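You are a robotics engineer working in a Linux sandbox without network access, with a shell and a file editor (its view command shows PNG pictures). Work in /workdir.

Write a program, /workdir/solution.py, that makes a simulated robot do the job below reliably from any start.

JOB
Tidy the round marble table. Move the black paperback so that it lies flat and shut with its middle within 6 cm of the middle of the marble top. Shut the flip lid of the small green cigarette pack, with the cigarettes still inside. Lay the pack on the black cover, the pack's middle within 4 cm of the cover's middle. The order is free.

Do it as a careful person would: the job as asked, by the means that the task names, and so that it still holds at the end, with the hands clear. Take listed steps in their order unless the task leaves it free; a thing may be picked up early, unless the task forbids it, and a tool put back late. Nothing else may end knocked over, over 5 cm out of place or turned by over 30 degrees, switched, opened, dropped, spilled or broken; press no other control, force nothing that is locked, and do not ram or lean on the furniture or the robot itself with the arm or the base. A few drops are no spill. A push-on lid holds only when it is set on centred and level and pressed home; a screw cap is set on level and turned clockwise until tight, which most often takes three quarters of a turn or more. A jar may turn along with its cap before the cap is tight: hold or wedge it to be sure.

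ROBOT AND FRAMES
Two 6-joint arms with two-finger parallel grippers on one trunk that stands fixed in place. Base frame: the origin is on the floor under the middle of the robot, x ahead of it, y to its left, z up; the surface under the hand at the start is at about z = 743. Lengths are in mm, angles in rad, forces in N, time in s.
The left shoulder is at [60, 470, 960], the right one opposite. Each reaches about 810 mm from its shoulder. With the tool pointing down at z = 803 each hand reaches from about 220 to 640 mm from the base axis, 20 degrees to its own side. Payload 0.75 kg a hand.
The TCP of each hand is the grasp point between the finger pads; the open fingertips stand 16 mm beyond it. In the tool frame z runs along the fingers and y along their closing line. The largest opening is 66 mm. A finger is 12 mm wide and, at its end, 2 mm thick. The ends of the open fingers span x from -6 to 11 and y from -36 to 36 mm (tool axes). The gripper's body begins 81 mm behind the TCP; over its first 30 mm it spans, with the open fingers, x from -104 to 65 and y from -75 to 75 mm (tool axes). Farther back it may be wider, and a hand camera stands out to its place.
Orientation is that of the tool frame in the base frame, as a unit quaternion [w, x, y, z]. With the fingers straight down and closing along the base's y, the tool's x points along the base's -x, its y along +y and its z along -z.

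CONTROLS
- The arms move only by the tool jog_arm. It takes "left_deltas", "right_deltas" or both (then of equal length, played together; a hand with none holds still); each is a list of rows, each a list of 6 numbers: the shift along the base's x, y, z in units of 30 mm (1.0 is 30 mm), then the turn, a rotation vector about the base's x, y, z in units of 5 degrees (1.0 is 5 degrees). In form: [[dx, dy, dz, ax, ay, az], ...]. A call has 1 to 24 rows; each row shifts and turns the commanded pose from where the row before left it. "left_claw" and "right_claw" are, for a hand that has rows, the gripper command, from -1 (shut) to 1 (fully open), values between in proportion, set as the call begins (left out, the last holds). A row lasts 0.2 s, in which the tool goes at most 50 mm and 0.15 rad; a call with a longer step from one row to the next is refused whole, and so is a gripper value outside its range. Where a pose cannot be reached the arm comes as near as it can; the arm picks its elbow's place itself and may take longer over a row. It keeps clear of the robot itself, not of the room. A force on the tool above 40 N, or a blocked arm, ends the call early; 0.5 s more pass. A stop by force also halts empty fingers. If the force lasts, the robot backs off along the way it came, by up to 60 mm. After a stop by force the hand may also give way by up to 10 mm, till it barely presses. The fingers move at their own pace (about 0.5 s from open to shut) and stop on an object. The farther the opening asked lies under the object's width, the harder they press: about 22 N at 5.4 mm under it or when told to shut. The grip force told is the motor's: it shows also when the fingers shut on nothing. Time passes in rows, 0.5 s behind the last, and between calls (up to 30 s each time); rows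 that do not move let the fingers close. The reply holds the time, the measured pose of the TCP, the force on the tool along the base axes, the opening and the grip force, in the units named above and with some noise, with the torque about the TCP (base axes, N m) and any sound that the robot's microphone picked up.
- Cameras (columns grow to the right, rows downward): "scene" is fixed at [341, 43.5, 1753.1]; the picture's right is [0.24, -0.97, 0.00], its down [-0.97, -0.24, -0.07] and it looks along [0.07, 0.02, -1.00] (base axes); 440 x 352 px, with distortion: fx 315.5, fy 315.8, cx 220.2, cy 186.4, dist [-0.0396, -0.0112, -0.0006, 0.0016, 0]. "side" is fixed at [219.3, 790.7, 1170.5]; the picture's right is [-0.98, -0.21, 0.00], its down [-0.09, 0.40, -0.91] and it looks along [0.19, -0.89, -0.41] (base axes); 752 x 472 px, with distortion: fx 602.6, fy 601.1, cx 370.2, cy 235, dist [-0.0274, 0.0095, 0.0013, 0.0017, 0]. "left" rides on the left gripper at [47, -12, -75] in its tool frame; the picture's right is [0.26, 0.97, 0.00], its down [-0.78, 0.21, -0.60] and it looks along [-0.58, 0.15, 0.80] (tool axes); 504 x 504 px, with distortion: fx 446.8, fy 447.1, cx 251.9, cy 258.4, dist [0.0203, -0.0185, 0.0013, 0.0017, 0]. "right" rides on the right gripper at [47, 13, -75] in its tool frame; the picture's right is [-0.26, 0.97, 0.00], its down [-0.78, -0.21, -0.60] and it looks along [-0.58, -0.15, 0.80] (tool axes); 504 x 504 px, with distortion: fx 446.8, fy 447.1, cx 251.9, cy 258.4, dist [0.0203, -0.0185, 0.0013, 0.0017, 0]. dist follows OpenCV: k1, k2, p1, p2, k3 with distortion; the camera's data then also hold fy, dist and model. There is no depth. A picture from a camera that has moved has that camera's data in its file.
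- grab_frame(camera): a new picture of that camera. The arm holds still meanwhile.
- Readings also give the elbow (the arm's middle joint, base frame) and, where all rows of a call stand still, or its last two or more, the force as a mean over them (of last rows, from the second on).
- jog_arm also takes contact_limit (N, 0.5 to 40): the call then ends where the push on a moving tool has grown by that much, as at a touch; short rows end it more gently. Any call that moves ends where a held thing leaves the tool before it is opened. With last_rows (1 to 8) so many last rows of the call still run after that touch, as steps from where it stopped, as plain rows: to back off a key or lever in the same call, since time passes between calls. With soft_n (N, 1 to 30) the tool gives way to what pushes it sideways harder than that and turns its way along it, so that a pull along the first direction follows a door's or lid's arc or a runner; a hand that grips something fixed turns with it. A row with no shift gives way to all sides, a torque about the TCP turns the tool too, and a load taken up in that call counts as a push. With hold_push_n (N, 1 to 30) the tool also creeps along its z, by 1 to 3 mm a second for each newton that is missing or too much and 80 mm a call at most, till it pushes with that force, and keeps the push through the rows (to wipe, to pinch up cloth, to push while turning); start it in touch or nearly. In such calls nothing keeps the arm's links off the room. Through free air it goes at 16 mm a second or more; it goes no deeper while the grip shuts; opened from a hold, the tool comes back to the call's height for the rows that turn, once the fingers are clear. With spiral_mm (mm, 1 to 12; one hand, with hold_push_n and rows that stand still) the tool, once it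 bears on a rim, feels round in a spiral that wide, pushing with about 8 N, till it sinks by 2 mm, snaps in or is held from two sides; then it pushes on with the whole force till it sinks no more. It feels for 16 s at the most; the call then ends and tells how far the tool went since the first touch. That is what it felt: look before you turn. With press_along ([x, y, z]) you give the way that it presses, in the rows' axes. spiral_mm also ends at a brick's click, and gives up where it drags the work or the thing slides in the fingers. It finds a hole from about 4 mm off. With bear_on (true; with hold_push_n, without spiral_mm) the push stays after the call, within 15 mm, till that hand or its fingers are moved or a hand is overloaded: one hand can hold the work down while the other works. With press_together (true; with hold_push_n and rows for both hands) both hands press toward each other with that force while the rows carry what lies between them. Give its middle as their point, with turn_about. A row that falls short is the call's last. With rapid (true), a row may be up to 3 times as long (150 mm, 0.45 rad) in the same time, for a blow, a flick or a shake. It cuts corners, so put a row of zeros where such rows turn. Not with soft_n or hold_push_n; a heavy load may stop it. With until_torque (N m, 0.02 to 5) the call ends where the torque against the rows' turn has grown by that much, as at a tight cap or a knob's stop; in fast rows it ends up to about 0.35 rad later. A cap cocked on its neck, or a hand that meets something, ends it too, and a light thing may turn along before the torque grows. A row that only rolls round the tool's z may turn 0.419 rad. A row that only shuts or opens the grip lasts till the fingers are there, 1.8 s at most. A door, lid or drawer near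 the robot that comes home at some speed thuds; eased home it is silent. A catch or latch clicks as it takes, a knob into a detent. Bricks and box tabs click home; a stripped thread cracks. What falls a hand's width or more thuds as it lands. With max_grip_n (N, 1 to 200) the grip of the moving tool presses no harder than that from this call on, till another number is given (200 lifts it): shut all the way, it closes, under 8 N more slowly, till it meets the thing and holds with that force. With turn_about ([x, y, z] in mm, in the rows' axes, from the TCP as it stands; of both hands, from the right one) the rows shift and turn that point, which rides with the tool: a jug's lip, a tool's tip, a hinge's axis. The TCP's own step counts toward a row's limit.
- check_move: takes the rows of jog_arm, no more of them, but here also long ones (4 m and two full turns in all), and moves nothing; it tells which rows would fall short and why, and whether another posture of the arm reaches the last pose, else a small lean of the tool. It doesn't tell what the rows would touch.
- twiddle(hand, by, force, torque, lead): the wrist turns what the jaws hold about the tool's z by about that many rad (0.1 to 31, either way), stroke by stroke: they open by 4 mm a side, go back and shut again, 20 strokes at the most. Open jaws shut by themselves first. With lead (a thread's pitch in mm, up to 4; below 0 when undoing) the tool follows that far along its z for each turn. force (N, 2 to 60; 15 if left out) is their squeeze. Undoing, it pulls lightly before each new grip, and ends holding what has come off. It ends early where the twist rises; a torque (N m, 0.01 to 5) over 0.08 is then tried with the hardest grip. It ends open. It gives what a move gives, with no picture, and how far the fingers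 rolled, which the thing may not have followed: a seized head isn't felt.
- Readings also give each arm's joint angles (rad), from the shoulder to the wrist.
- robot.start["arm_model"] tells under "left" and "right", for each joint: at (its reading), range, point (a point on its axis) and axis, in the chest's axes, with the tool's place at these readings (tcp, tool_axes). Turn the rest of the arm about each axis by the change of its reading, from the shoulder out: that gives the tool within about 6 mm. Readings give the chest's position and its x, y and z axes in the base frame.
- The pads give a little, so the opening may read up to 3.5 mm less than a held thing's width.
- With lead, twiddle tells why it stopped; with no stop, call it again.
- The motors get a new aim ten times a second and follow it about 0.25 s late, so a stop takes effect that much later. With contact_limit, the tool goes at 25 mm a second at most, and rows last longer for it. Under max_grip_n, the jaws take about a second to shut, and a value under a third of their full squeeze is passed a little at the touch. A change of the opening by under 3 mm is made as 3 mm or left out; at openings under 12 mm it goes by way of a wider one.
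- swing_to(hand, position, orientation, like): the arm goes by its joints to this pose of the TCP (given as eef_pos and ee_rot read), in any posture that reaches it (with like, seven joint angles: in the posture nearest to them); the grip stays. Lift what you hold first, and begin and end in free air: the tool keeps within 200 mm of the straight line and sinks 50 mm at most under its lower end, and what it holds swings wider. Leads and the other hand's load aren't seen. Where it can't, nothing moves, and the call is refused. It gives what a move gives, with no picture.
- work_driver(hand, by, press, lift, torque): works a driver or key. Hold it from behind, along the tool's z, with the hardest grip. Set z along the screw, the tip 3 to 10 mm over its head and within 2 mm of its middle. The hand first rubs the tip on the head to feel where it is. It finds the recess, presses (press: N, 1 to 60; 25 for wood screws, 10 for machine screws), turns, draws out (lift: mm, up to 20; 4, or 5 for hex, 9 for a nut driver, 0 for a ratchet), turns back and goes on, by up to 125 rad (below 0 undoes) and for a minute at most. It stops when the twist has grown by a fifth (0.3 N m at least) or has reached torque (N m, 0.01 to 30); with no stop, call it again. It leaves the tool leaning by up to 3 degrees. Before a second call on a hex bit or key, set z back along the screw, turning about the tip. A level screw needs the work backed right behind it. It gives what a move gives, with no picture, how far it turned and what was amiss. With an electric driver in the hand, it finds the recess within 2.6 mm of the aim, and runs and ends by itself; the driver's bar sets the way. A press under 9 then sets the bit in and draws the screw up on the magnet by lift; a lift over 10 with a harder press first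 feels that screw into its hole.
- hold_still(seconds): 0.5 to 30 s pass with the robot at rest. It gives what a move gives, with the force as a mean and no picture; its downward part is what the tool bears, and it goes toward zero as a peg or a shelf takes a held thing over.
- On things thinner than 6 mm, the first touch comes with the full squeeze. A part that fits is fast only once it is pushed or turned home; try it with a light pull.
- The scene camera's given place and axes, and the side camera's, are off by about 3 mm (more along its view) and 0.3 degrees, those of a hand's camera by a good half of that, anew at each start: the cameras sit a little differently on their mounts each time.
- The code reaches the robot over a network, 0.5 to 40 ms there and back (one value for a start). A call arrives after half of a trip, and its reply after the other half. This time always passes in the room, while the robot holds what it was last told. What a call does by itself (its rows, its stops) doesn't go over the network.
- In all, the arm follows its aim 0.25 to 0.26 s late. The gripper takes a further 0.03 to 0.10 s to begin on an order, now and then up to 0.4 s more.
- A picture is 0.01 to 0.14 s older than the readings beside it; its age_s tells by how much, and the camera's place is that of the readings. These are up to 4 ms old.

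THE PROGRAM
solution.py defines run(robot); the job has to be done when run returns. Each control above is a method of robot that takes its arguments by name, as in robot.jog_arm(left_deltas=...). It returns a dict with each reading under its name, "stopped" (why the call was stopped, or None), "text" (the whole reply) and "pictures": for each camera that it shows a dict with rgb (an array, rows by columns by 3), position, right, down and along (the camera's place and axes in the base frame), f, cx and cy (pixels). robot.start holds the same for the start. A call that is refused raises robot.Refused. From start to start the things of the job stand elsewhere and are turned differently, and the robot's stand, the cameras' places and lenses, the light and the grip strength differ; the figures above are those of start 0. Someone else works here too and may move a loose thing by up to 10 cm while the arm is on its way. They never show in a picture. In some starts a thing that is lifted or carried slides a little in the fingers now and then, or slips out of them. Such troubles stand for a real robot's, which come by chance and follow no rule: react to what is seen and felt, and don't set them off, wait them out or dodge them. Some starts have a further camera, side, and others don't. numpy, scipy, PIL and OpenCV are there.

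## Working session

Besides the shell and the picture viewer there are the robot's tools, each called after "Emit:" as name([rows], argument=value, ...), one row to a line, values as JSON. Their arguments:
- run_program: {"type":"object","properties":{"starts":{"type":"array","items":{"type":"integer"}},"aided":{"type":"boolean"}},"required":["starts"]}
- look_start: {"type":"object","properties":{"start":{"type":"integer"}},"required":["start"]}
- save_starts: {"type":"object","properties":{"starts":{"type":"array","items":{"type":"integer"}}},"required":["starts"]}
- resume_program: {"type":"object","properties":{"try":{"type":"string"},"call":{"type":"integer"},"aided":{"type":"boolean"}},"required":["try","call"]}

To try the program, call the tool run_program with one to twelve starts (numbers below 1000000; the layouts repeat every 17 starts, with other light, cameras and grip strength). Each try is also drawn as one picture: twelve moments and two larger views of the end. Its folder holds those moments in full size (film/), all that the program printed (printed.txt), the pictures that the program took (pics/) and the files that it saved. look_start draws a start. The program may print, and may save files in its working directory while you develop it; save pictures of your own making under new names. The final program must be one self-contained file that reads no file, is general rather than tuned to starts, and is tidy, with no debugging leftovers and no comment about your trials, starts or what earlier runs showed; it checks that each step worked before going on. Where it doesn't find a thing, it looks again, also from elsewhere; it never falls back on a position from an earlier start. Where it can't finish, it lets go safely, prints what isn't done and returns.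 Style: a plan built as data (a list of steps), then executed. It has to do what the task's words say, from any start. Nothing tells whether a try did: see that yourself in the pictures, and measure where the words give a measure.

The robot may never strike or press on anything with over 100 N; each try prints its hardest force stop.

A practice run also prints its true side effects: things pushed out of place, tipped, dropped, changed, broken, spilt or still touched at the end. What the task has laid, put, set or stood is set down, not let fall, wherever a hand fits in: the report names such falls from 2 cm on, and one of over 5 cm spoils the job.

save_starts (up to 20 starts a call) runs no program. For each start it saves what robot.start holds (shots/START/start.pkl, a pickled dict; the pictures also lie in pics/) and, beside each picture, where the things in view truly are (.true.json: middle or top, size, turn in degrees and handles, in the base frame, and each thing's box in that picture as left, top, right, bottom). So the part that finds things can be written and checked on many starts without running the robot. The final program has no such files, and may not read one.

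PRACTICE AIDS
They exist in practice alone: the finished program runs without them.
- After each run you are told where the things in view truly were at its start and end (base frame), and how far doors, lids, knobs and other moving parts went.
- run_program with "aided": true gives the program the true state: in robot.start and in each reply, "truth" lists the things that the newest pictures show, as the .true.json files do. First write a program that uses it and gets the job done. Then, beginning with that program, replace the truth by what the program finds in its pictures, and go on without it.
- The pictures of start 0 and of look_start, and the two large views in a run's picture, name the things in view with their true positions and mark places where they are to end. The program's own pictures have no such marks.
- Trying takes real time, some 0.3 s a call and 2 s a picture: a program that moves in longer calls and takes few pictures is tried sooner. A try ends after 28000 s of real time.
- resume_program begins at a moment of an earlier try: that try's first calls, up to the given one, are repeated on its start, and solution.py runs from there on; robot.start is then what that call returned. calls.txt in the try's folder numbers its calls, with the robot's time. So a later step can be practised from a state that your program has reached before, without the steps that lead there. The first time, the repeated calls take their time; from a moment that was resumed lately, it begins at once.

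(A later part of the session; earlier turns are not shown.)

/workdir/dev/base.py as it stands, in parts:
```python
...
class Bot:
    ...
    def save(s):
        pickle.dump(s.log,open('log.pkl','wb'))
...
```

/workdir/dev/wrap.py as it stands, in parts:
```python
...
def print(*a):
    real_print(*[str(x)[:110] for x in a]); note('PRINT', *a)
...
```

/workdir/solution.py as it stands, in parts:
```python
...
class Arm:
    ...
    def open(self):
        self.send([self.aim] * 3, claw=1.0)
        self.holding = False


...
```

View /workdir/dev/final_batch3.png

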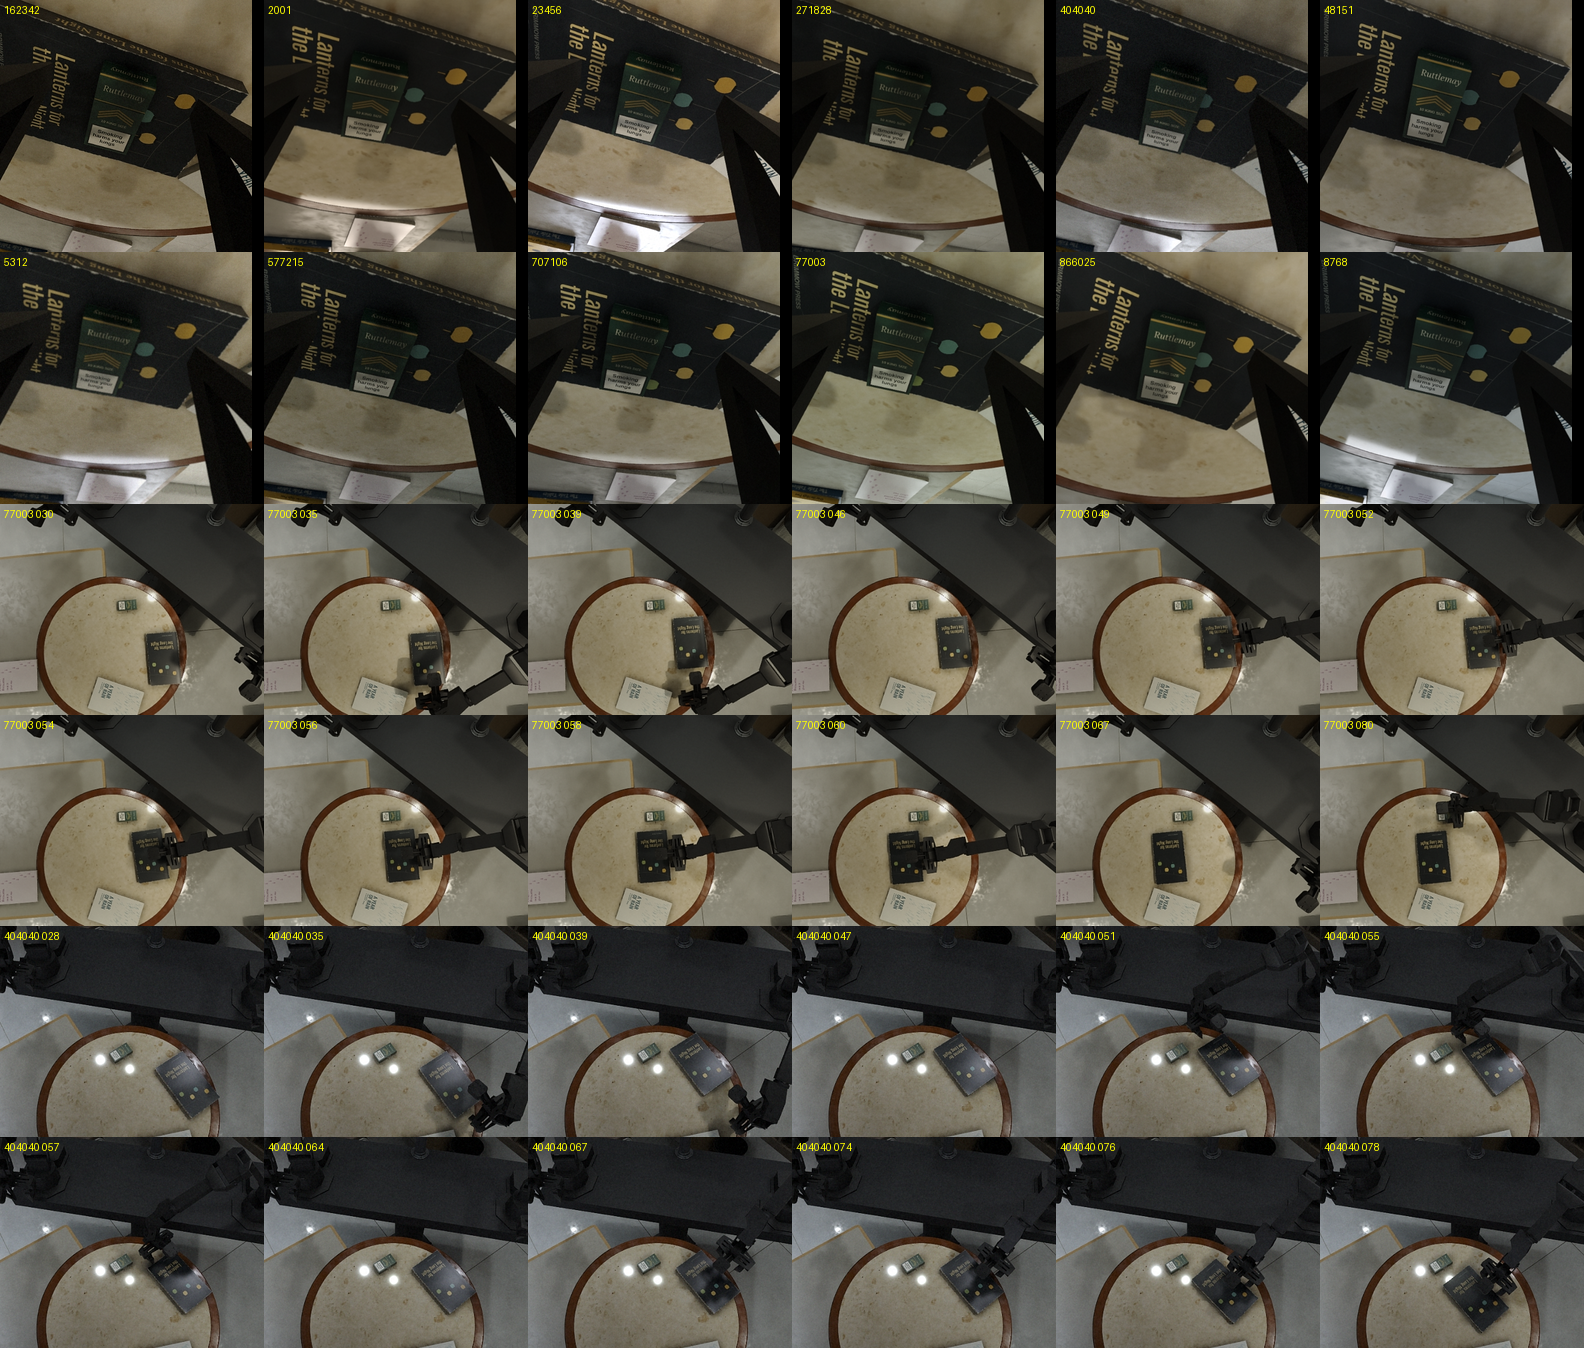

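Emit:
run_program(starts=[3141,6006,12012,35711,58008,99991,141421,223606,360555,500500,693147,918273], aided=false)

```text
start 3141: the program ran to its end; ended at 151 s after 98 calls; force stops 0; side effects: none; picture: runs/020_start3141/film.png
truly, at the start (base frame, mm): black paperback book middle [451.0, 223.0, 748.0], turned -46.0 degrees; round marble top top [572.0, 13.0, 743.0], turned 45.0 degrees; cigarette pack lid middle [322.0, -11.0, 752.0], turned to 98.9 degrees (shut 0.0, open 150.0); cigarette pack middle [359.0, -48.0, 759.0], turned 45.0 degrees; cover of the black paperback book middle [451.0, 223.0, 763.0], turned to -0.0 degrees (shut 0.0, open 180.0); front half of the black paperback book middle [451.0, 223.0, 758.0], turned to -0.0 degrees (shut 0.0, open 180.0); cigarette middle [350.0, -51.0, 755.0], turned 45.0 degrees; cigarette middle [356.0, -45.0, 755.0], turned 45.0 degrees; cigarette middle [368.0, -33.0, 755.0], turned 45.0 degrees; cover of the white paperback book middle [729.0, 175.0, 754.0], turned to -0.0 degrees (shut 0.0, open 180.0); front half of the white paperback book middle [729.0, 175.0, 751.0], turned to -0.0 degrees (shut 0.0, open 180.0); white paperback book middle [729.0, 175.0, 746.0], turned 22.0 degrees
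truly, at the end (base frame, mm): black paperback book middle [559.0, 18.0, 748.0], turned -44.0 degrees; round marble top top [572.0, 13.0, 743.0], turned 45.0 degrees; cigarette pack lid middle [537.0, 51.0, 777.0], turned to -0.0 degrees (shut 0.0, open 150.0); cigarette pack middle [569.0, 25.0, 774.0], turned 51.0 degrees
truly, parts that move: cigarette pack lid turns from 0 (shut) to 150 (open) degrees: 98.9 at the start, -0 to 98.9 on the way, -0 at the end; cover of the black paperback book turns from 0 (shut) to 180 (open) degrees: -0 at the start, -0 to -0 on the way, -0 at the end; front half of the black paperback book turns from 0 (shut) to 180 (open) degrees: -0 at the start, -0 to -0 on the way, -0 at the end; cover of the white paperback book turns from 0 (shut) to 180 (open) degrees: -0 at the start, -0 to -0 on the way, -0 at the end; front half of the white paperback book turns from 0 (shut) to 180 (open) degrees: -0 at the start, -0 to -0 on the way, -0 at the end
The job is done.

start 6006: the program ran to its end; ended at 159 s after 95 calls; force stops 0; side effects: none; picture: runs/020_start6006/film.png
truly, at the start (base frame, mm): black paperback book middle [451.0, 223.0, 748.0], turned -46.0 degrees; round marble top top [572.0, 13.0, 743.0], turned 45.0 degrees; cigarette pack lid middle [322.0, -11.0, 752.0], turned to 98.9 degrees (shut 0.0, open 150.0); cigarette pack middle [359.0, -48.0, 759.0], turned 45.0 degrees; cover of the black paperback book middle [451.0, 223.0, 763.0], turned to -0.0 degrees (shut 0.0, open 180.0); front half of the black paperback book middle [451.0, 223.0, 758.0], turned to -0.0 degrees (shut 0.0, open 180.0); cigarette middle [356.0, -45.0, 755.0], turned 45.0 degrees; cigarette middle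 [362.0, -39.0, 755.0], turned 45.0 degrees; cigarette middle [368.0, -33.0, 755.0], turned 45.0 degrees; cover of the white paperback book middle [729.0, 175.0, 754.0], turned to -0.0 degrees (shut 0.0, open 180.0); front half of the white paperback book middle [729.0, 175.0, 751.0], turned to -0.0 degrees (shut 0.0, open 180.0); white paperback book middle [729.0, 175.0, 746.0], turned 22.0 degrees
truly, at the end (base frame, mm): black paperback book middle [569.0, 22.0, 748.0], turned -44.0 degrees; round marble top top [572.0, 13.0, 743.0], turned 45.0 degrees; cigarette pack lid middle [537.0, 36.0, 777.0], turned to -0.0 degrees (shut 0.0, open 150.0); cigarette pack middle [568.0, 8.0, 774.0], turned 48.0 degrees
truly, parts that move: cigarette pack lid turns from 0 (shut) to 150 (open) degrees: 98.9 at the start, 0 to 98.9 on the way, -0 at the end; cover of the black paperback book turns from 0 (shut) to 180 (open) degrees: -0 at the start, -0 to -0 on the way, -0 at the end; front half of the black paperback book turns from 0 (shut) to 180 (open) degrees: -0 at the start, -0 to -0 on the way, -0 at the end; cover of the white paperback book turns from 0 (shut) to 180 (open) degrees: -0 at the start, -0 to -0 on the way, -0 at the end; front half of the white paperback book turns from 0 (shut) to 180 (open) degrees: -0 at the start, -0 to -0 on the way, -0 at the end
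Setback: the book is not where it should be
The job is done.

start 12012: the program ran to its end; ended at 149 s after 93 calls; force stops 0; side effects: none; picture: runs/020_start12012/film.png
truly, at the start (base frame, mm): black paperback book middle [451.0, 223.0, 748.0], turned -46.0 degrees; round marble top top [572.0, 13.0, 743.0], turned 45.0 degrees; cigarette pack lid middle [322.0, -11.0, 752.0], turned to 98.9 degrees (shut 0.0, open 150.0); cigarette pack middle [359.0, -48.0, 759.0], turned 45.0 degrees; cigarette middle [362.0, -39.0, 755.0], turned 45.0 degrees; cigarette middle [368.0, -33.0, 755.0], turned 45.0 degrees; cover of the black paperback book middle [451.0, 223.0, 763.0], turned to -0.0 degrees (shut 0.0, open 180.0); front half of the black paperback book middle [451.0, 223.0, 758.0], turned to -0.0 degrees (shut 0.0, open 180.0); cover of the white paperback book middle [729.0, 175.0, 754.0], turned to -0.0 degrees (shut 0.0, open 180.0)
truly, at the end (base frame, mm): black paperback book middle [558.0, 11.0, 748.0], turned -43.0 degrees; round marble top top [572.0, 13.0, 743.0], turned 45.0 degrees; cigarette pack lid middle [528.0, 39.0, 777.0], turned to -0.0 degrees (shut 0.0, open 150.0); cigarette pack middle [560.0, 12.0, 774.0], turned 50.0 degrees
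truly, parts that move: cigarette pack lid turns from 0 (shut) to 150 (open) degrees: 98.9 at the start, -0 to 98.9 on the way, -0 at the end; cover of the black paperback book turns from 0 (shut) to 180 (open) degrees: -0 at the start, -0 to -0 on the way, -0 at the end; front half of the black paperback book turns from 0 (shut) to 180 (open) degrees: -0 at the start, -0 to -0 on the way, -0 at the end; cover of the white paperback book turns from 0 (shut) to 180 (open) degrees: -0 at the start, -0 to -0 on the way, -0 at the end; front half of the white paperback book turns from 0 (shut) to 180 (open) degrees: -0 at the start, -0 to -0 on the way, -0 at the end
The job is done.

start 35711: the program ran to its end; ended at 132 s after 91 calls; force stops 0; side effects: none; picture: runs/020_start35711/film.png
truly, at the start (base frame, mm): black paperback book middle [451.0, 294.0, 748.0], turned -46.0 degrees; round marble top top [572.0, 84.0, 743.0], turned 45.0 degrees; cigarette pack lid middle [323.0, 59.0, 752.0], turned to 98.9 degrees (shut 0.0, open 150.0); cigarette pack middle [359.0, 22.0, 759.0], turned 45.0 degrees; cigarette middle [344.0, 14.0, 755.0], turned 45.0 degrees; cigarette middle [350.0, 20.0, 755.0], turned 45.0 degrees; cigarette middle [356.0, 26.0, 755.0], turned 45.0 degrees; cigarette middle [362.0, 32.0, 755.0], turned 45.0 degrees; cigarette middle [368.0, 38.0, 755.0], turned 45.0 degrees; cover of the black paperback book middle [451.0, 294.0, 763.0], turned to -0.0 degrees (shut 0.0, open 180.0); front half of the black paperback book middle [451.0, 294.0, 758.0], turned to -0.0 degrees (shut 0.0, open 180.0); cover of the white paperback book middle [729.0, 246.0, 754.0], turned to -0.0 degrees (shut 0.0, open 180.0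); front half of the white paperback book middle [729.0, 246.0, 751.0], turned to -0.0 degrees (shut 0.0, open 180.0); white paperback book middle [729.0, 246.0, 746.0], turned 22.0 degrees
truly, at the end (base frame, mm): black paperback book middle [562.0, 80.0, 748.0], turned -46.0 degrees; round marble top top [572.0, 84.0, 743.0], turned 45.0 degrees; cigarette pack lid middle [532.0, 101.0, 777.0], turned to -0.0 degrees (shut 0.0, open 150.0); cigarette pack middle [564.0, 75.0, 774.0], turned 52.0 degrees
truly, parts that move: cigarette pack lid turns from 0 (shut) to 150 (open) degrees: 98.9 at the start, -0 to 98.9 on the way, -0 at the end; cover of the black paperback book turns from 0 (shut) to 180 (open) degrees: -0 at the start, -0 to -0 on the way, -0 at the end; front half of the black paperback book turns from 0 (shut) to 180 (open) degrees: -0 at the start, -0 to -0 on the way, -0 at the end; cover of the white paperback book turns from 0 (shut) to 180 (open) degrees: -0 at the start, -0 to -0 on the way, -0 at the end; front half of the white paperback book turns from 0 (shut) to 180 (open) degrees: -0 at the start, -0 to -0 on the way, -0 at the end
The job is done.

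start 58008: the program ran to its end; ended at 188 s after 111 calls; force stops 0; side effects: none; picture: runs/020_start58008/film.png
truly, at the start (base frame, mm): black paperback book middle [451.0, 294.0, 748.0], turned -46.0 degrees; round marble top top [572.0, 84.0, 743.0], turned 45.0 degrees; cigarette pack lid middle [323.0, 59.0, 752.0], turned to 98.9 degrees (shut 0.0, open 150.0); cigarette pack middle [359.0, 22.0, 759.0], turned 45.0 degrees; cigarette middle [344.0, 14.0, 755.0], turned 45.0 degrees; cigarette middle [350.0, 20.0, 755.0], turned 45.0 degrees; cigarette middle [356.0, 26.0, 755.0], turned 45.0 degrees; cigarette middle [362.0, 32.0, 755.0], turned 45.0 degrees; cigarette middle [368.0, 38.0, 755.0], turned 45.0 degrees; cover of the black paperback book middle [451.0, 294.0, 763.0], turned to -0.0 degrees (shut 0.0, open 180.0); front half of the black paperback book middle [451.0, 294.0, 758.0], turned to -0.0 degrees (shut 0.0, open 180.0)
truly, at the end (base frame, mm): black paperback book middle [555.0, 86.0, 748.0], turned -57.0 degrees; round marble top top [572.0, 84.0, 743.0], turned 45.0 degrees; cigarette pack lid middle [530.0, 99.0, 777.0], turned to -0.0 degrees (shut 0.0, open 150.0); cigarette pack middle [558.0, 69.0, 774.0], turned 43.0 degrees
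truly, parts that move: cigarette pack lid turns from 0 (shut) to 150 (open) degrees: 98.9 at the start, -0 to 98.9 on the way, -0 at the end; cover of the black paperback book turns from 0 (shut) to 180 (open) degrees: -0 at the start, -0 to 0.6 on the way, -0 at the end; front half of the black paperback book turns from 0 (shut) to 180 (open) degrees: -0 at the start, -0 to -0 on the way, -0 at the end; cover of the white paperback book turns from 0 (shut) to 180 (open) degrees: -0 at the start, -0 to -0 on the way, -0 at the end; front half of the white paperback book turns from 0 (shut) to 180 (open) degrees: -0 at the start, -0 to -0 on the way, -0 at the end
The job is done.

start 99991: the program ran to its end; ended at 136 s after 89 calls; force stops 0; side effects: none; picture: runs/020_start99991/film.png
truly, at the start (base frame, mm): black paperback book middle [451.0, 223.0, 748.0], turned -46.0 degrees; round marble top top [572.0, 13.0, 743.0], turned 45.0 degrees; cigarette pack lid middle [322.0, -11.0, 752.0], turned to 98.9 degrees (shut 0.0, open 150.0); cigarette pack middle [359.0, -48.0, 759.0], turned 45.0 degrees; cover of the black paperback book middle [451.0, 223.0, 763.0], turned to -0.0 degrees (shut 0.0, open 180.0); front half of the black paperback book middle [451.0, 223.0, 758.0], turned to -0.0 degrees (shut 0.0, open 180.0); cigarette middle [344.0, -57.0, 755.0], turned 45.0 degrees; cigarette middle [350.0, -51.0, 755.0], turned 45.0 degrees; cigarette middle [356.0, -45.0, 755.0], turned 45.0 degrees; cigarette middle [362.0, -39.0, 755.0], turned 45.0 degrees; cigarette middle [368.0, -33.0, 755.0], turned 45.0 degrees; cover of the white paperback book middle [729.0, 175.0, 754.0], turned to -0.0 degrees (shut 0.0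, open 180.0); front half of the white paperback book middle [729.0, 175.0, 751.0], turned to -0.0 degrees (shut 0.0, open 180.0); white paperback book middle [729.0, 175.0, 746.0], turned 22.0 degrees
truly, at the end (base frame, mm): black paperback book middle [556.0, 9.0, 748.0], turned -46.0 degrees; round marble top top [572.0, 13.0, 743.0], turned 45.0 degrees; cigarette pack lid middle [530.0, 32.0, 777.0], turned to -0.0 degrees (shut 0.0, open 150.0); cigarette pack middle [560.0, 4.0, 774.0], turned 47.0 degrees
truly, parts that move: cigarette pack lid turns from 0 (shut) to 150 (open) degrees: 98.9 at the start, 0 to 98.9 on the way, -0 at the end; cover of the black paperback book turns from 0 (shut) to 180 (open) degrees: -0 at the start, -0 to -0 on the way, -0 at the end; front half of the black paperback book turns from 0 (shut) to 180 (open) degrees: -0 at the start, -0 to -0 on the way, -0 at the end; cover of the white paperback book turns from 0 (shut) to 180 (open) degrees: -0 at the start, -0 to -0 on the way, -0 at the end; front half of the white paperback book turns from 0 (shut) to 180 (open) degrees: -0 at the start, -0 to -0 on the way, -0 at the end
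The job is done.

start 141421: the program ran to its end; ended at 140 s after 97 calls; force stops 0; side effects: none; picture: runs/020_start141421/film.png
truly, at the start (base frame, mm): black paperback book middle [451.0, 223.0, 748.0], turned -46.0 degrees; round marble top top [572.0, 13.0, 743.0], turned 45.0 degrees; cigarette pack lid middle [322.0, -11.0, 752.0], turned to 98.9 degrees (shut 0.0, open 150.0); cigarette pack middle [359.0, -48.0, 759.0], turned 45.0 degrees; cigarette middle [344.0, -57.0, 755.0], turned 45.0 degrees; cigarette middle [350.0, -51.0, 755.0], turned 45.0 degrees; cigarette middle [356.0, -45.0, 755.0], turned 45.0 degrees; cigarette middle [362.0, -39.0, 755.0], turned 45.0 degrees; cigarette middle [368.0, -33.0, 755.0], turned 45.0 degrees; cover of the black paperback book middle [451.0, 223.0, 763.0], turned to -0.0 degrees (shut 0.0, open 180.0); front half of the black paperback book middle [451.0, 223.0, 758.0], turned to -0.0 degrees (shut 0.0, open 180.0)
truly, at the end (base frame, mm): black paperback book middle [554.0, 10.0, 748.0], turned -45.0 degrees; round marble top top [572.0, 13.0, 743.0], turned 45.0 degrees; cigarette pack lid middle [520.0, 39.0, 777.0], turned to -0.0 degrees (shut 0.0, open 150.0); cigarette pack middle [552.0, 12.0, 774.0], turned 48.0 degrees
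truly, parts that move: cigarette pack lid turns from 0 (shut) to 150 (open) degrees: 98.9 at the start, -0 to 98.9 on the way, -0 at the end; cover of the black paperback book turns from 0 (shut) to 180 (open) degrees: -0 at the start, -0 to -0 on the way, -0 at the end; front half of the black paperback book turns from 0 (shut) to 180 (open) degrees: -0 at the start, -0 to -0 on the way, -0 at the end; cover of the white paperback book turns from 0 (shut) to 180 (open) degrees: -0 at the start, -0 to -0 on the way, -0 at the end; front half of the white paperback book turns from 0 (shut) to 180 (open) degrees: -0 at the start, -0 to -0 on the way, -0 at the end
The job is done.

start 223606: the program ran to its end; ended at 151 s after 93 calls; force stops 0; side effects: none; picture: runs/020_start223606/film.png
truly, at the start (base frame, mm): black paperback book middle [451.0, 223.0, 748.0], turned -46.0 degrees; round marble top top [572.0, 13.0, 743.0], turned 45.0 degrees; cigarette pack lid middle [322.0, -11.0, 752.0], turned to 98.9 degrees (shut 0.0, open 150.0); cigarette pack middle [359.0, -48.0, 759.0], turned 45.0 degrees; cigarette middle [344.0, -57.0, 755.0], turned 45.0 degrees; cigarette middle [350.0, -51.0, 755.0], turned 45.0 degrees; cigarette middle [356.0, -45.0, 755.0], turned 45.0 degrees; cigarette middle [362.0, -39.0, 755.0], turned 45.0 degrees; cigarette middle [368.0, -33.0, 755.0], turned 45.0 degrees; cover of the black paperback book middle [451.0, 223.0, 763.0], turned to -0.0 degrees (shut 0.0, open 180.0); front half of the black paperback book middle [451.0, 223.0, 758.0], turned to -0.0 degrees (shut 0.0, open 180.0)
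truly, at the end (base frame, mm): black paperback book middle [553.0, 10.0, 748.0], turned -45.0 degrees; round marble top top [572.0, 13.0, 743.0], turned 45.0 degrees; cigarette pack lid middle [525.0, 32.0, 777.0], turned to -0.0 degrees (shut 0.0, open 150.0); cigarette pack middle [556.0, 4.0, 774.0], turned 48.0 degrees
truly, parts that move: cigarette pack lid turns from 0 (shut) to 150 (open) degrees: 98.9 at the start, -0 to 98.9 on the way, -0 at the end; cover of the black paperback book turns from 0 (shut) to 180 (open) degrees: -0 at the start, -0 to -0 on the way, -0 at the end; front half of the black paperback book turns from 0 (shut) to 180 (open) degrees: -0 at the start, -0 to -0 on the way, -0 at the end; cover of the white paperback book turns from 0 (shut) to 180 (open) degrees: -0 at the start, -0 to -0 on the way, -0 at the end; front half of the white paperback book turns from 0 (shut) to 180 (open) degrees: -0 at the start, -0 to -0 on the way, -0 at the end
The job is done.

start 360555: the program ran to its end; ended at 132 s after 89 calls; force stops 0; side effects: none; picture: runs/020_start360555/film.png
truly, at the start (base frame, mm): black paperback book middle [451.0, 294.0, 748.0], turned -46.0 degrees; round marble top top [572.0, 84.0, 743.0], turned 45.0 degrees; cigarette pack lid middle [323.0, 59.0, 752.0], turned to 98.9 degrees (shut 0.0, open 150.0); cigarette pack middle [359.0, 22.0, 759.0], turned 45.0 degrees; cigarette middle [344.0, 14.0, 755.0], turned 45.0 degrees; cigarette middle [350.0, 20.0, 755.0], turned 45.0 degrees; cigarette middle [356.0, 26.0, 755.0], turned 45.0 degrees; cigarette middle [362.0, 32.0, 755.0], turned 45.0 degrees; cigarette middle [368.0, 38.0, 755.0], turned 45.0 degrees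; cover of the black paperback book middle [451.0, 294.0, 763.0], turned to -0.0 degrees (shut 0.0, open 180.0); front half of the black paperback book middle [451.0, 294.0, 758.0], turned to -0.0 degrees (shut 0.0, open 180.0)
truly, at the end (base frame, mm): black paperback book middle [563.0, 83.0, 748.0], turned -44.0 degrees; round marble top top [572.0, 84.0, 743.0], turned 45.0 degrees; cigarette pack lid middle [534.0, 110.0, 777.0], turned to -0.0 degrees (shut 0.0, open 150.0); cigarette pack middle [568.0, 86.0, 774.0], turned 54.0 degrees
truly, parts that move: cigarette pack lid turns from 0 (shut) to 150 (open) degrees: 98.9 at the start, -0 to 98.9 on the way, -0 at the end; cover of the black paperback book turns from 0 (shut) to 180 (open) degrees: -0 at the start, -0 to -0 on the way, -0 at the end; front half of the black paperback book turns from 0 (shut) to 180 (open) degrees: -0 at the start, -0 to -0 on the way, -0 at the end; cover of the white paperback book turns from 0 (shut) to 180 (open) degrees: -0 at the start, -0 to -0 on the way, -0 at the end; front half of the white paperback book turns from 0 (shut) to 180 (open) degrees: -0 at the start, -0 to -0 on the way, -0 at the end
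The job is done.

start 500500: the program ran to its end; ended at 144 s after 94 calls; force stops 0; side effects: none; picture: runs/020_start500500/film.png
truly, at the start (base frame, mm): black paperback book middle [451.0, 223.0, 748.0], turned -46.0 degrees; round marble top top [572.0, 13.0, 743.0], turned 45.0 degrees; cigarette pack lid middle [322.0, -11.0, 752.0], turned to 98.9 degrees (shut 0.0, open 150.0); cigarette pack middle [359.0, -48.0, 759.0], turned 45.0 degrees; cover of the black paperback book middle [451.0, 223.0, 763.0], turned to -0.0 degrees (shut 0.0, open 180.0); front half of the black paperback book middle [451.0, 223.0, 758.0], turned to -0.0 degrees (shut 0.0, open 180.0); cigarette middle [344.0, -57.0, 755.0], turned 45.0 degrees; cigarette middle [350.0, -51.0, 755.0], turned 45.0 degrees; cigarette middle [356.0, -45.0, 755.0], turned 45.0 degrees; cigarette middle [362.0, -39.0, 755.0], turned 45.0 degrees; cigarette middle [368.0, -33.0, 755.0], turned 45.0 degrees; cover of the white paperback book middle [729.0, 175.0, 754.0], turned to -0.0 degrees (shut 0.0, open 180.0); front half of the white paperback book middle [729.0, 175.0, 751.0], turned to -0.0 degrees (shut 0.0, open 180.0); white paperback book middle [729.0, 175.0, 746.0], turned 22.0 degrees
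truly, at the end (base frame, mm): black paperback book middle [554.0, 9.0, 748.0], turned -46.0 degrees; round marble top top [572.0, 13.0, 743.0], turned 45.0 degrees; cigarette pack lid middle [530.0, 28.0, 777.0], turned to -0.0 degrees (shut 0.0, open 150.0); cigarette pack middle [560.0, -1.0, 774.0], turned 47.0 degrees
truly, parts that move: cigarette pack lid turns from 0 (shut) to 150 (open) degrees: 98.9 at the start, -0 to 98.9 on the way, -0 at the end; cover of the black paperback book turns from 0 (shut) to 180 (open) degrees: -0 at the start, -0 to 0.1 on the way, -0 at the end; front half of the black paperback book turns from 0 (shut) to 180 (open) degrees: -0 at the start, -0 to -0 on the way, -0 at the end; cover of the white paperback book turns from 0 (shut) to 180 (open) degrees: -0 at the start, -0 to -0 on the way, -0 at the end; front half of the white paperback book turns from 0 (shut) to 180 (open) degrees: -0 at the start, -0 to -0 on the way, -0 at the end
The job is done.

start 693147: the program ran to its end; ended at 152 s after 93 calls; force stops 0; side effects: none; picture: runs/020_start693147/film.png
truly, at the start (base frame, mm): black paperback book middle [451.0, 223.0, 748.0], turned -46.0 degrees; round marble top top [572.0, 13.0, 743.0], turned 45.0 degrees; cigarette pack lid middle [322.0, -11.0, 752.0], turned to 98.9 degrees (shut 0.0, open 150.0); cigarette pack middle [359.0, -48.0, 759.0], turned 45.0 degrees; cover of the black paperback book middle [451.0, 223.0, 763.0], turned to -0.0 degrees (shut 0.0, open 180.0); front half of the black paperback book middle [451.0, 223.0, 758.0], turned to -0.0 degrees (shut 0.0, open 180.0); cigarette middle [368.0, -33.0, 755.0], turned 45.0 degrees; cigarette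 middle [344.0, -57.0, 755.0], turned 45.0 degrees; cover of the white paperback book middle [729.0, 175.0, 754.0], turned to -0.0 degrees (shut 0.0, open 180.0); front half of the white paperback book middle [729.0, 175.0, 751.0], turned to -0.0 degrees (shut 0.0, open 180.0); white paperback book middle [729.0, 175.0, 746.0], turned 22.0 degrees
truly, at the end (base frame, mm): black paperback book middle [552.0, 13.0, 748.0], turned -50.0 degrees; round marble top top [572.0, 13.0, 743.0], turned 45.0 degrees; cigarette pack lid middle [526.0, 29.0, 777.0], turned to -0.0 degrees (shut 0.0, open 150.0); cigarette pack middle [553.0, -2.0, 774.0], turned 42.0 degrees
truly, parts that move: cigarette pack lid turns from 0 (shut) to 150 (open) degrees: 98.9 at the start, -0 to 98.9 on the way, -0 at the end; cover of the black paperback book turns from 0 (shut) to 180 (open) degrees: -0 at the start, -0 to -0 on the way, -0 at the end; front half of the black paperback book turns from 0 (shut) to 180 (open) degrees: -0 at the start, -0 to -0 on the way, -0 at the end; cover of the white paperback book turns from 0 (shut) to 180 (open) degrees: -0 at the start, -0 to -0 on the way, -0 at the end; front half of the white paperback book turns from 0 (shut) to 180 (open) degrees: -0 at the start, -0 to -0 on the way, -0 at the end
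The job is done.

start 918273: the program ran to its end; ended at 150 s after 95 calls; force stops 0; side effects: none; picture: runs/020_start918273/film.png
truly, at the start (base frame, mm): black paperback book middle [451.0, 223.0, 748.0], turned -46.0 degrees; round marble top top [572.0, 13.0, 743.0], turned 45.0 degrees; cigarette pack lid middle [322.0, -11.0, 752.0], turned to 98.9 degrees (shut 0.0, open 150.0); cigarette pack middle [359.0, -48.0, 759.0], turned 45.0 degrees; cover of the black paperback book middle [451.0, 223.0, 763.0], turned to -0.0 degrees (shut 0.0, open 180.0); front half of the black paperback book middle [451.0, 223.0, 758.0], turned to -0.0 degrees (shut 0.0, open 180.0); cigarette middle [362.0, -39.0, 755.0], turned 45.0 degrees; cigarette middle [368.0, -33.0, 755.0], turned 45.0 degrees; cover of the white paperback book middle [729.0, 175.0, 754.0], turned to -0.0 degrees (shut 0.0, open 180.0); front half of the white paperback book middle [729.0, 175.0, 751.0], turned to -0.0 degrees (shut 0.0, open 180.0); white paperback book middle [729.0, 175.0, 746.0], turned 22.0 degrees
truly, at the end (base frame, mm): black paperback book middle [558.0, 18.0, 748.0], turned -42.0 degrees; round marble top top [572.0, 13.0, 743.0], turned 45.0 degrees; cigarette pack lid middle [539.0, 44.0, 777.0], turned to -0.0 degrees (shut 0.0, open 150.0); cigarette pack middle [572.0, 18.0, 774.0], turned 51.0 degrees
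truly, parts that move: cigarette pack lid turns from 0 (shut) to 150 (open) degrees: 98.9 at the start, -0 to 98.9 on the way, -0 at the end; cover of the black paperback book turns from 0 (shut) to 180 (open) degrees: -0 at the start, -0 to -0 on the way, -0 at the end; front half of the black paperback book turns from 0 (shut) to 180 (open) degrees: -0 at the start, -0 to -0 on the way, -0 at the end; cover of the white paperback book turns from 0 (shut) to 180 (open) degrees: -0 at the start, -0 to -0 on the way, -0 at the end; front half of the white paperback book turns from 0 (shut) to 180 (open) degrees: -0 at the start, -0 to -0 on the way, -0 at the end
The job is done.
```

```bash
cd /workdir && python3 - <<'E'
import numpy as np,glob
d={3141:(572,13,559,18,569,25),6006:(572,13,569,22,568,8),12012:(572,13,558,11,560,12),35711:(572,84,562,80,564,75),
58008:(572,84,555,86,558,69),99991:(572,13,556,9,560,4),141421:(572,13,554,10,552,12),223606:(572,13,553,10,556,4),
360555:(572,84,563,83,568,86),500500:(572,13,554,9,560,-1),693147:(572,13,552,13,553,-2),918273:(572,13,558,18,572,18)}
a=np.array(list(d.values()),float)
b=np.linalg.norm(a[:,2:4]-a[:,:2],axis=1); p=np.linalg.norm(a[:,4:]-a[:,2:4],axis=1)
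print('book off',b.min().round(1),b.max().round(1),'pack off',p.min().round(1),p.max().round(1))
from PIL import Image,ImageDraw
M=Image.new('RGB',(6*264,2*252+4*211))
for i,r in enumerate(sorted(glob.glob('runs/020_*'))):
    f=sorted(glob.glob(r+'/pics/*left.png')+glob.glob(r+'/pics/*right.png'))[-1]
    im=Image.open(f).convert('RGB').resize((252,252),Image.LANCZOS)
    ImageDraw.Draw(im).text((4,4),r.split('start')[1],fill=(255,255,0))
    M.paste(im,(i%6*264,i//6*252))
for j,r in enumerate(('020_start6006','020_start58008')):
    for i,f in enumerate(sorted(glob.glob(f'runs/{r}/pics/*scene.png'))[2:14]):
        im=Image.open(f).convert('RGB').resize((264,211),Image.LANCZOS)
        ImageDraw.Draw(im).text((4,4),r[9:]+' '+f.split('/')[-1][:3],fill=(255,255,0))
        M.paste(im,(i%6*264,504+(2*j+i//6)*211))
M.save('dev/final_batch4.png')
E
grep -l Setback runs/01[789]_*/printed.txt runs/020_*/printed.txt; md5sum solution.py runs/020_start3141/solution.py
```

```text
book off 9.1 20.0 pack off 2.2 17.3
runs/017_start109/printed.txt
runs/018_start17777/printed.txt
runs/019_start404040/printed.txt
runs/019_start77003/printed.txt
runs/020_start6006/printed.txt
30f484a3ca2a414b219ac512201d07b6  solution.py
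30f484a3ca2a414b219ac512201d07b6  runs/020_start3141/solution.py
```

View /workdir/dev/final_batch4.png

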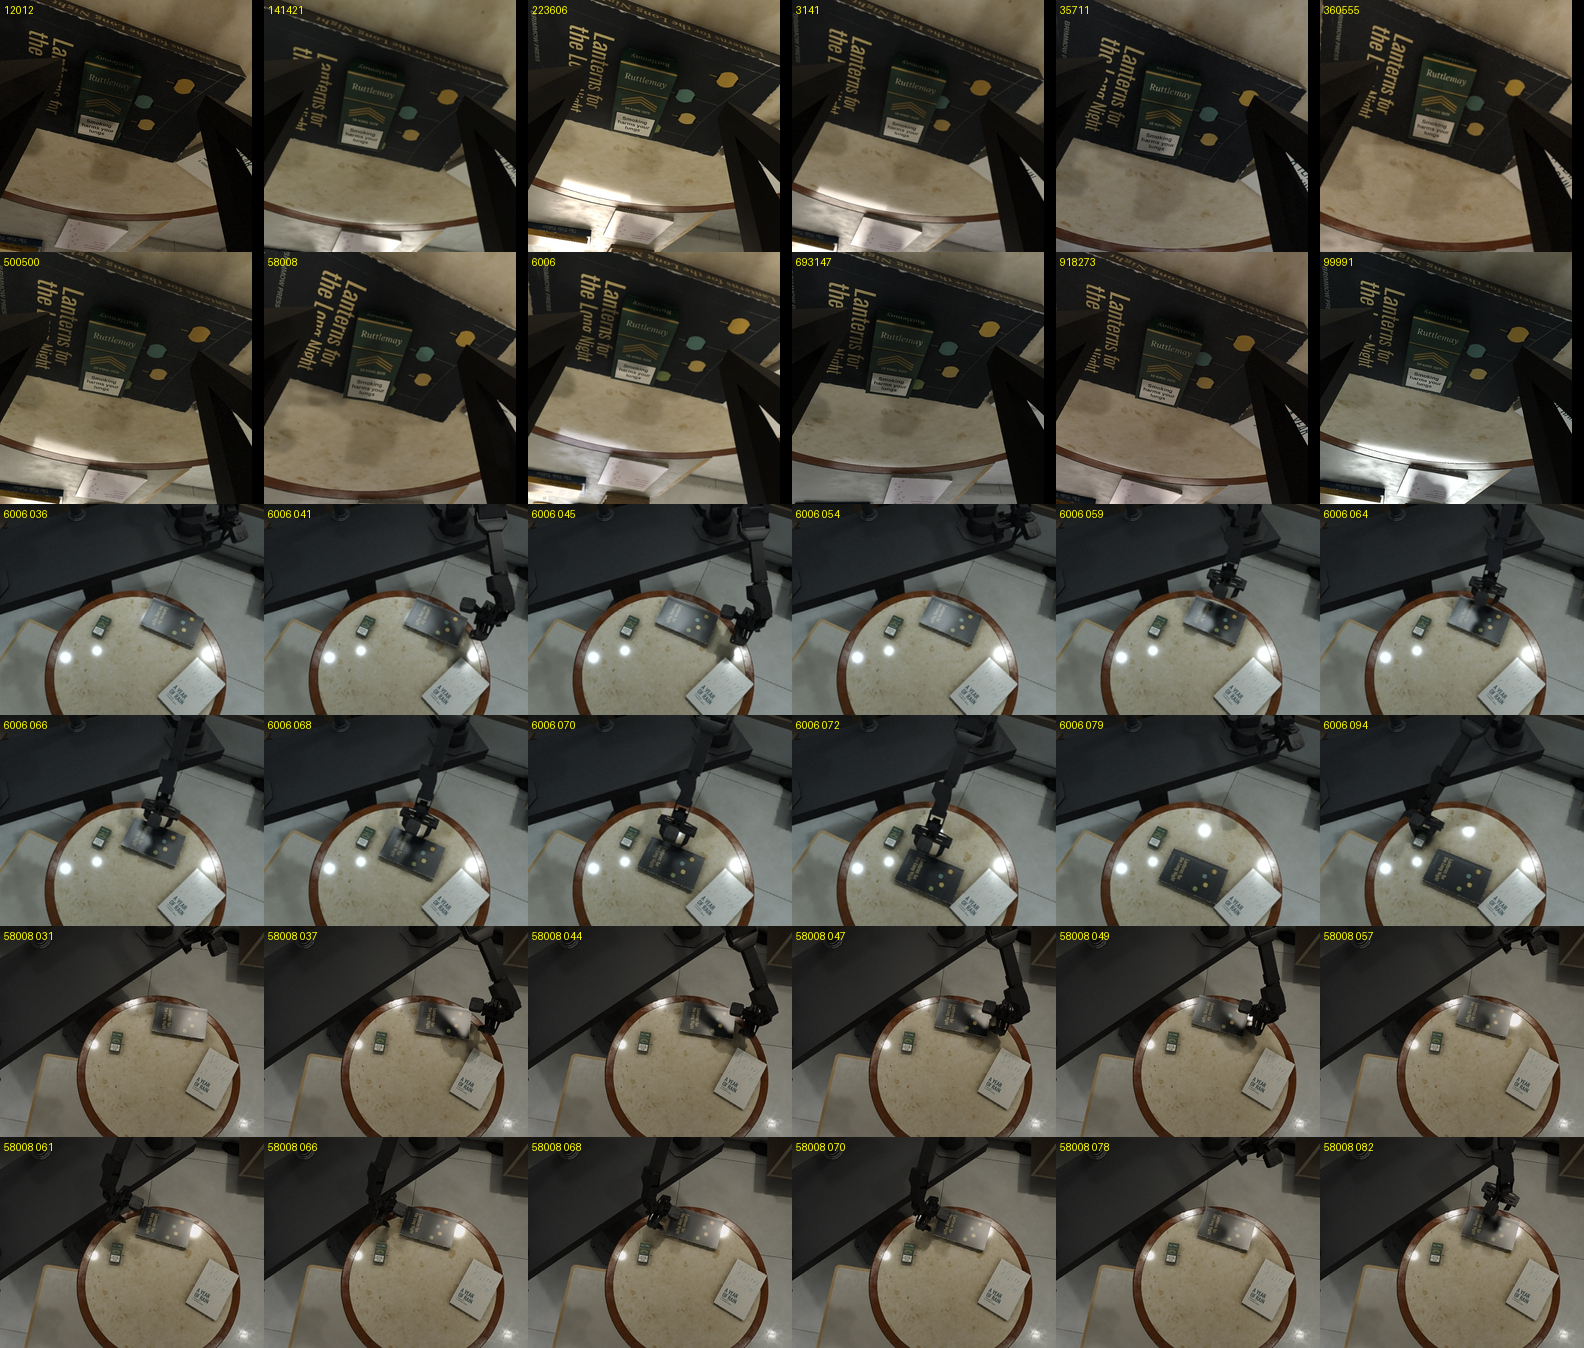

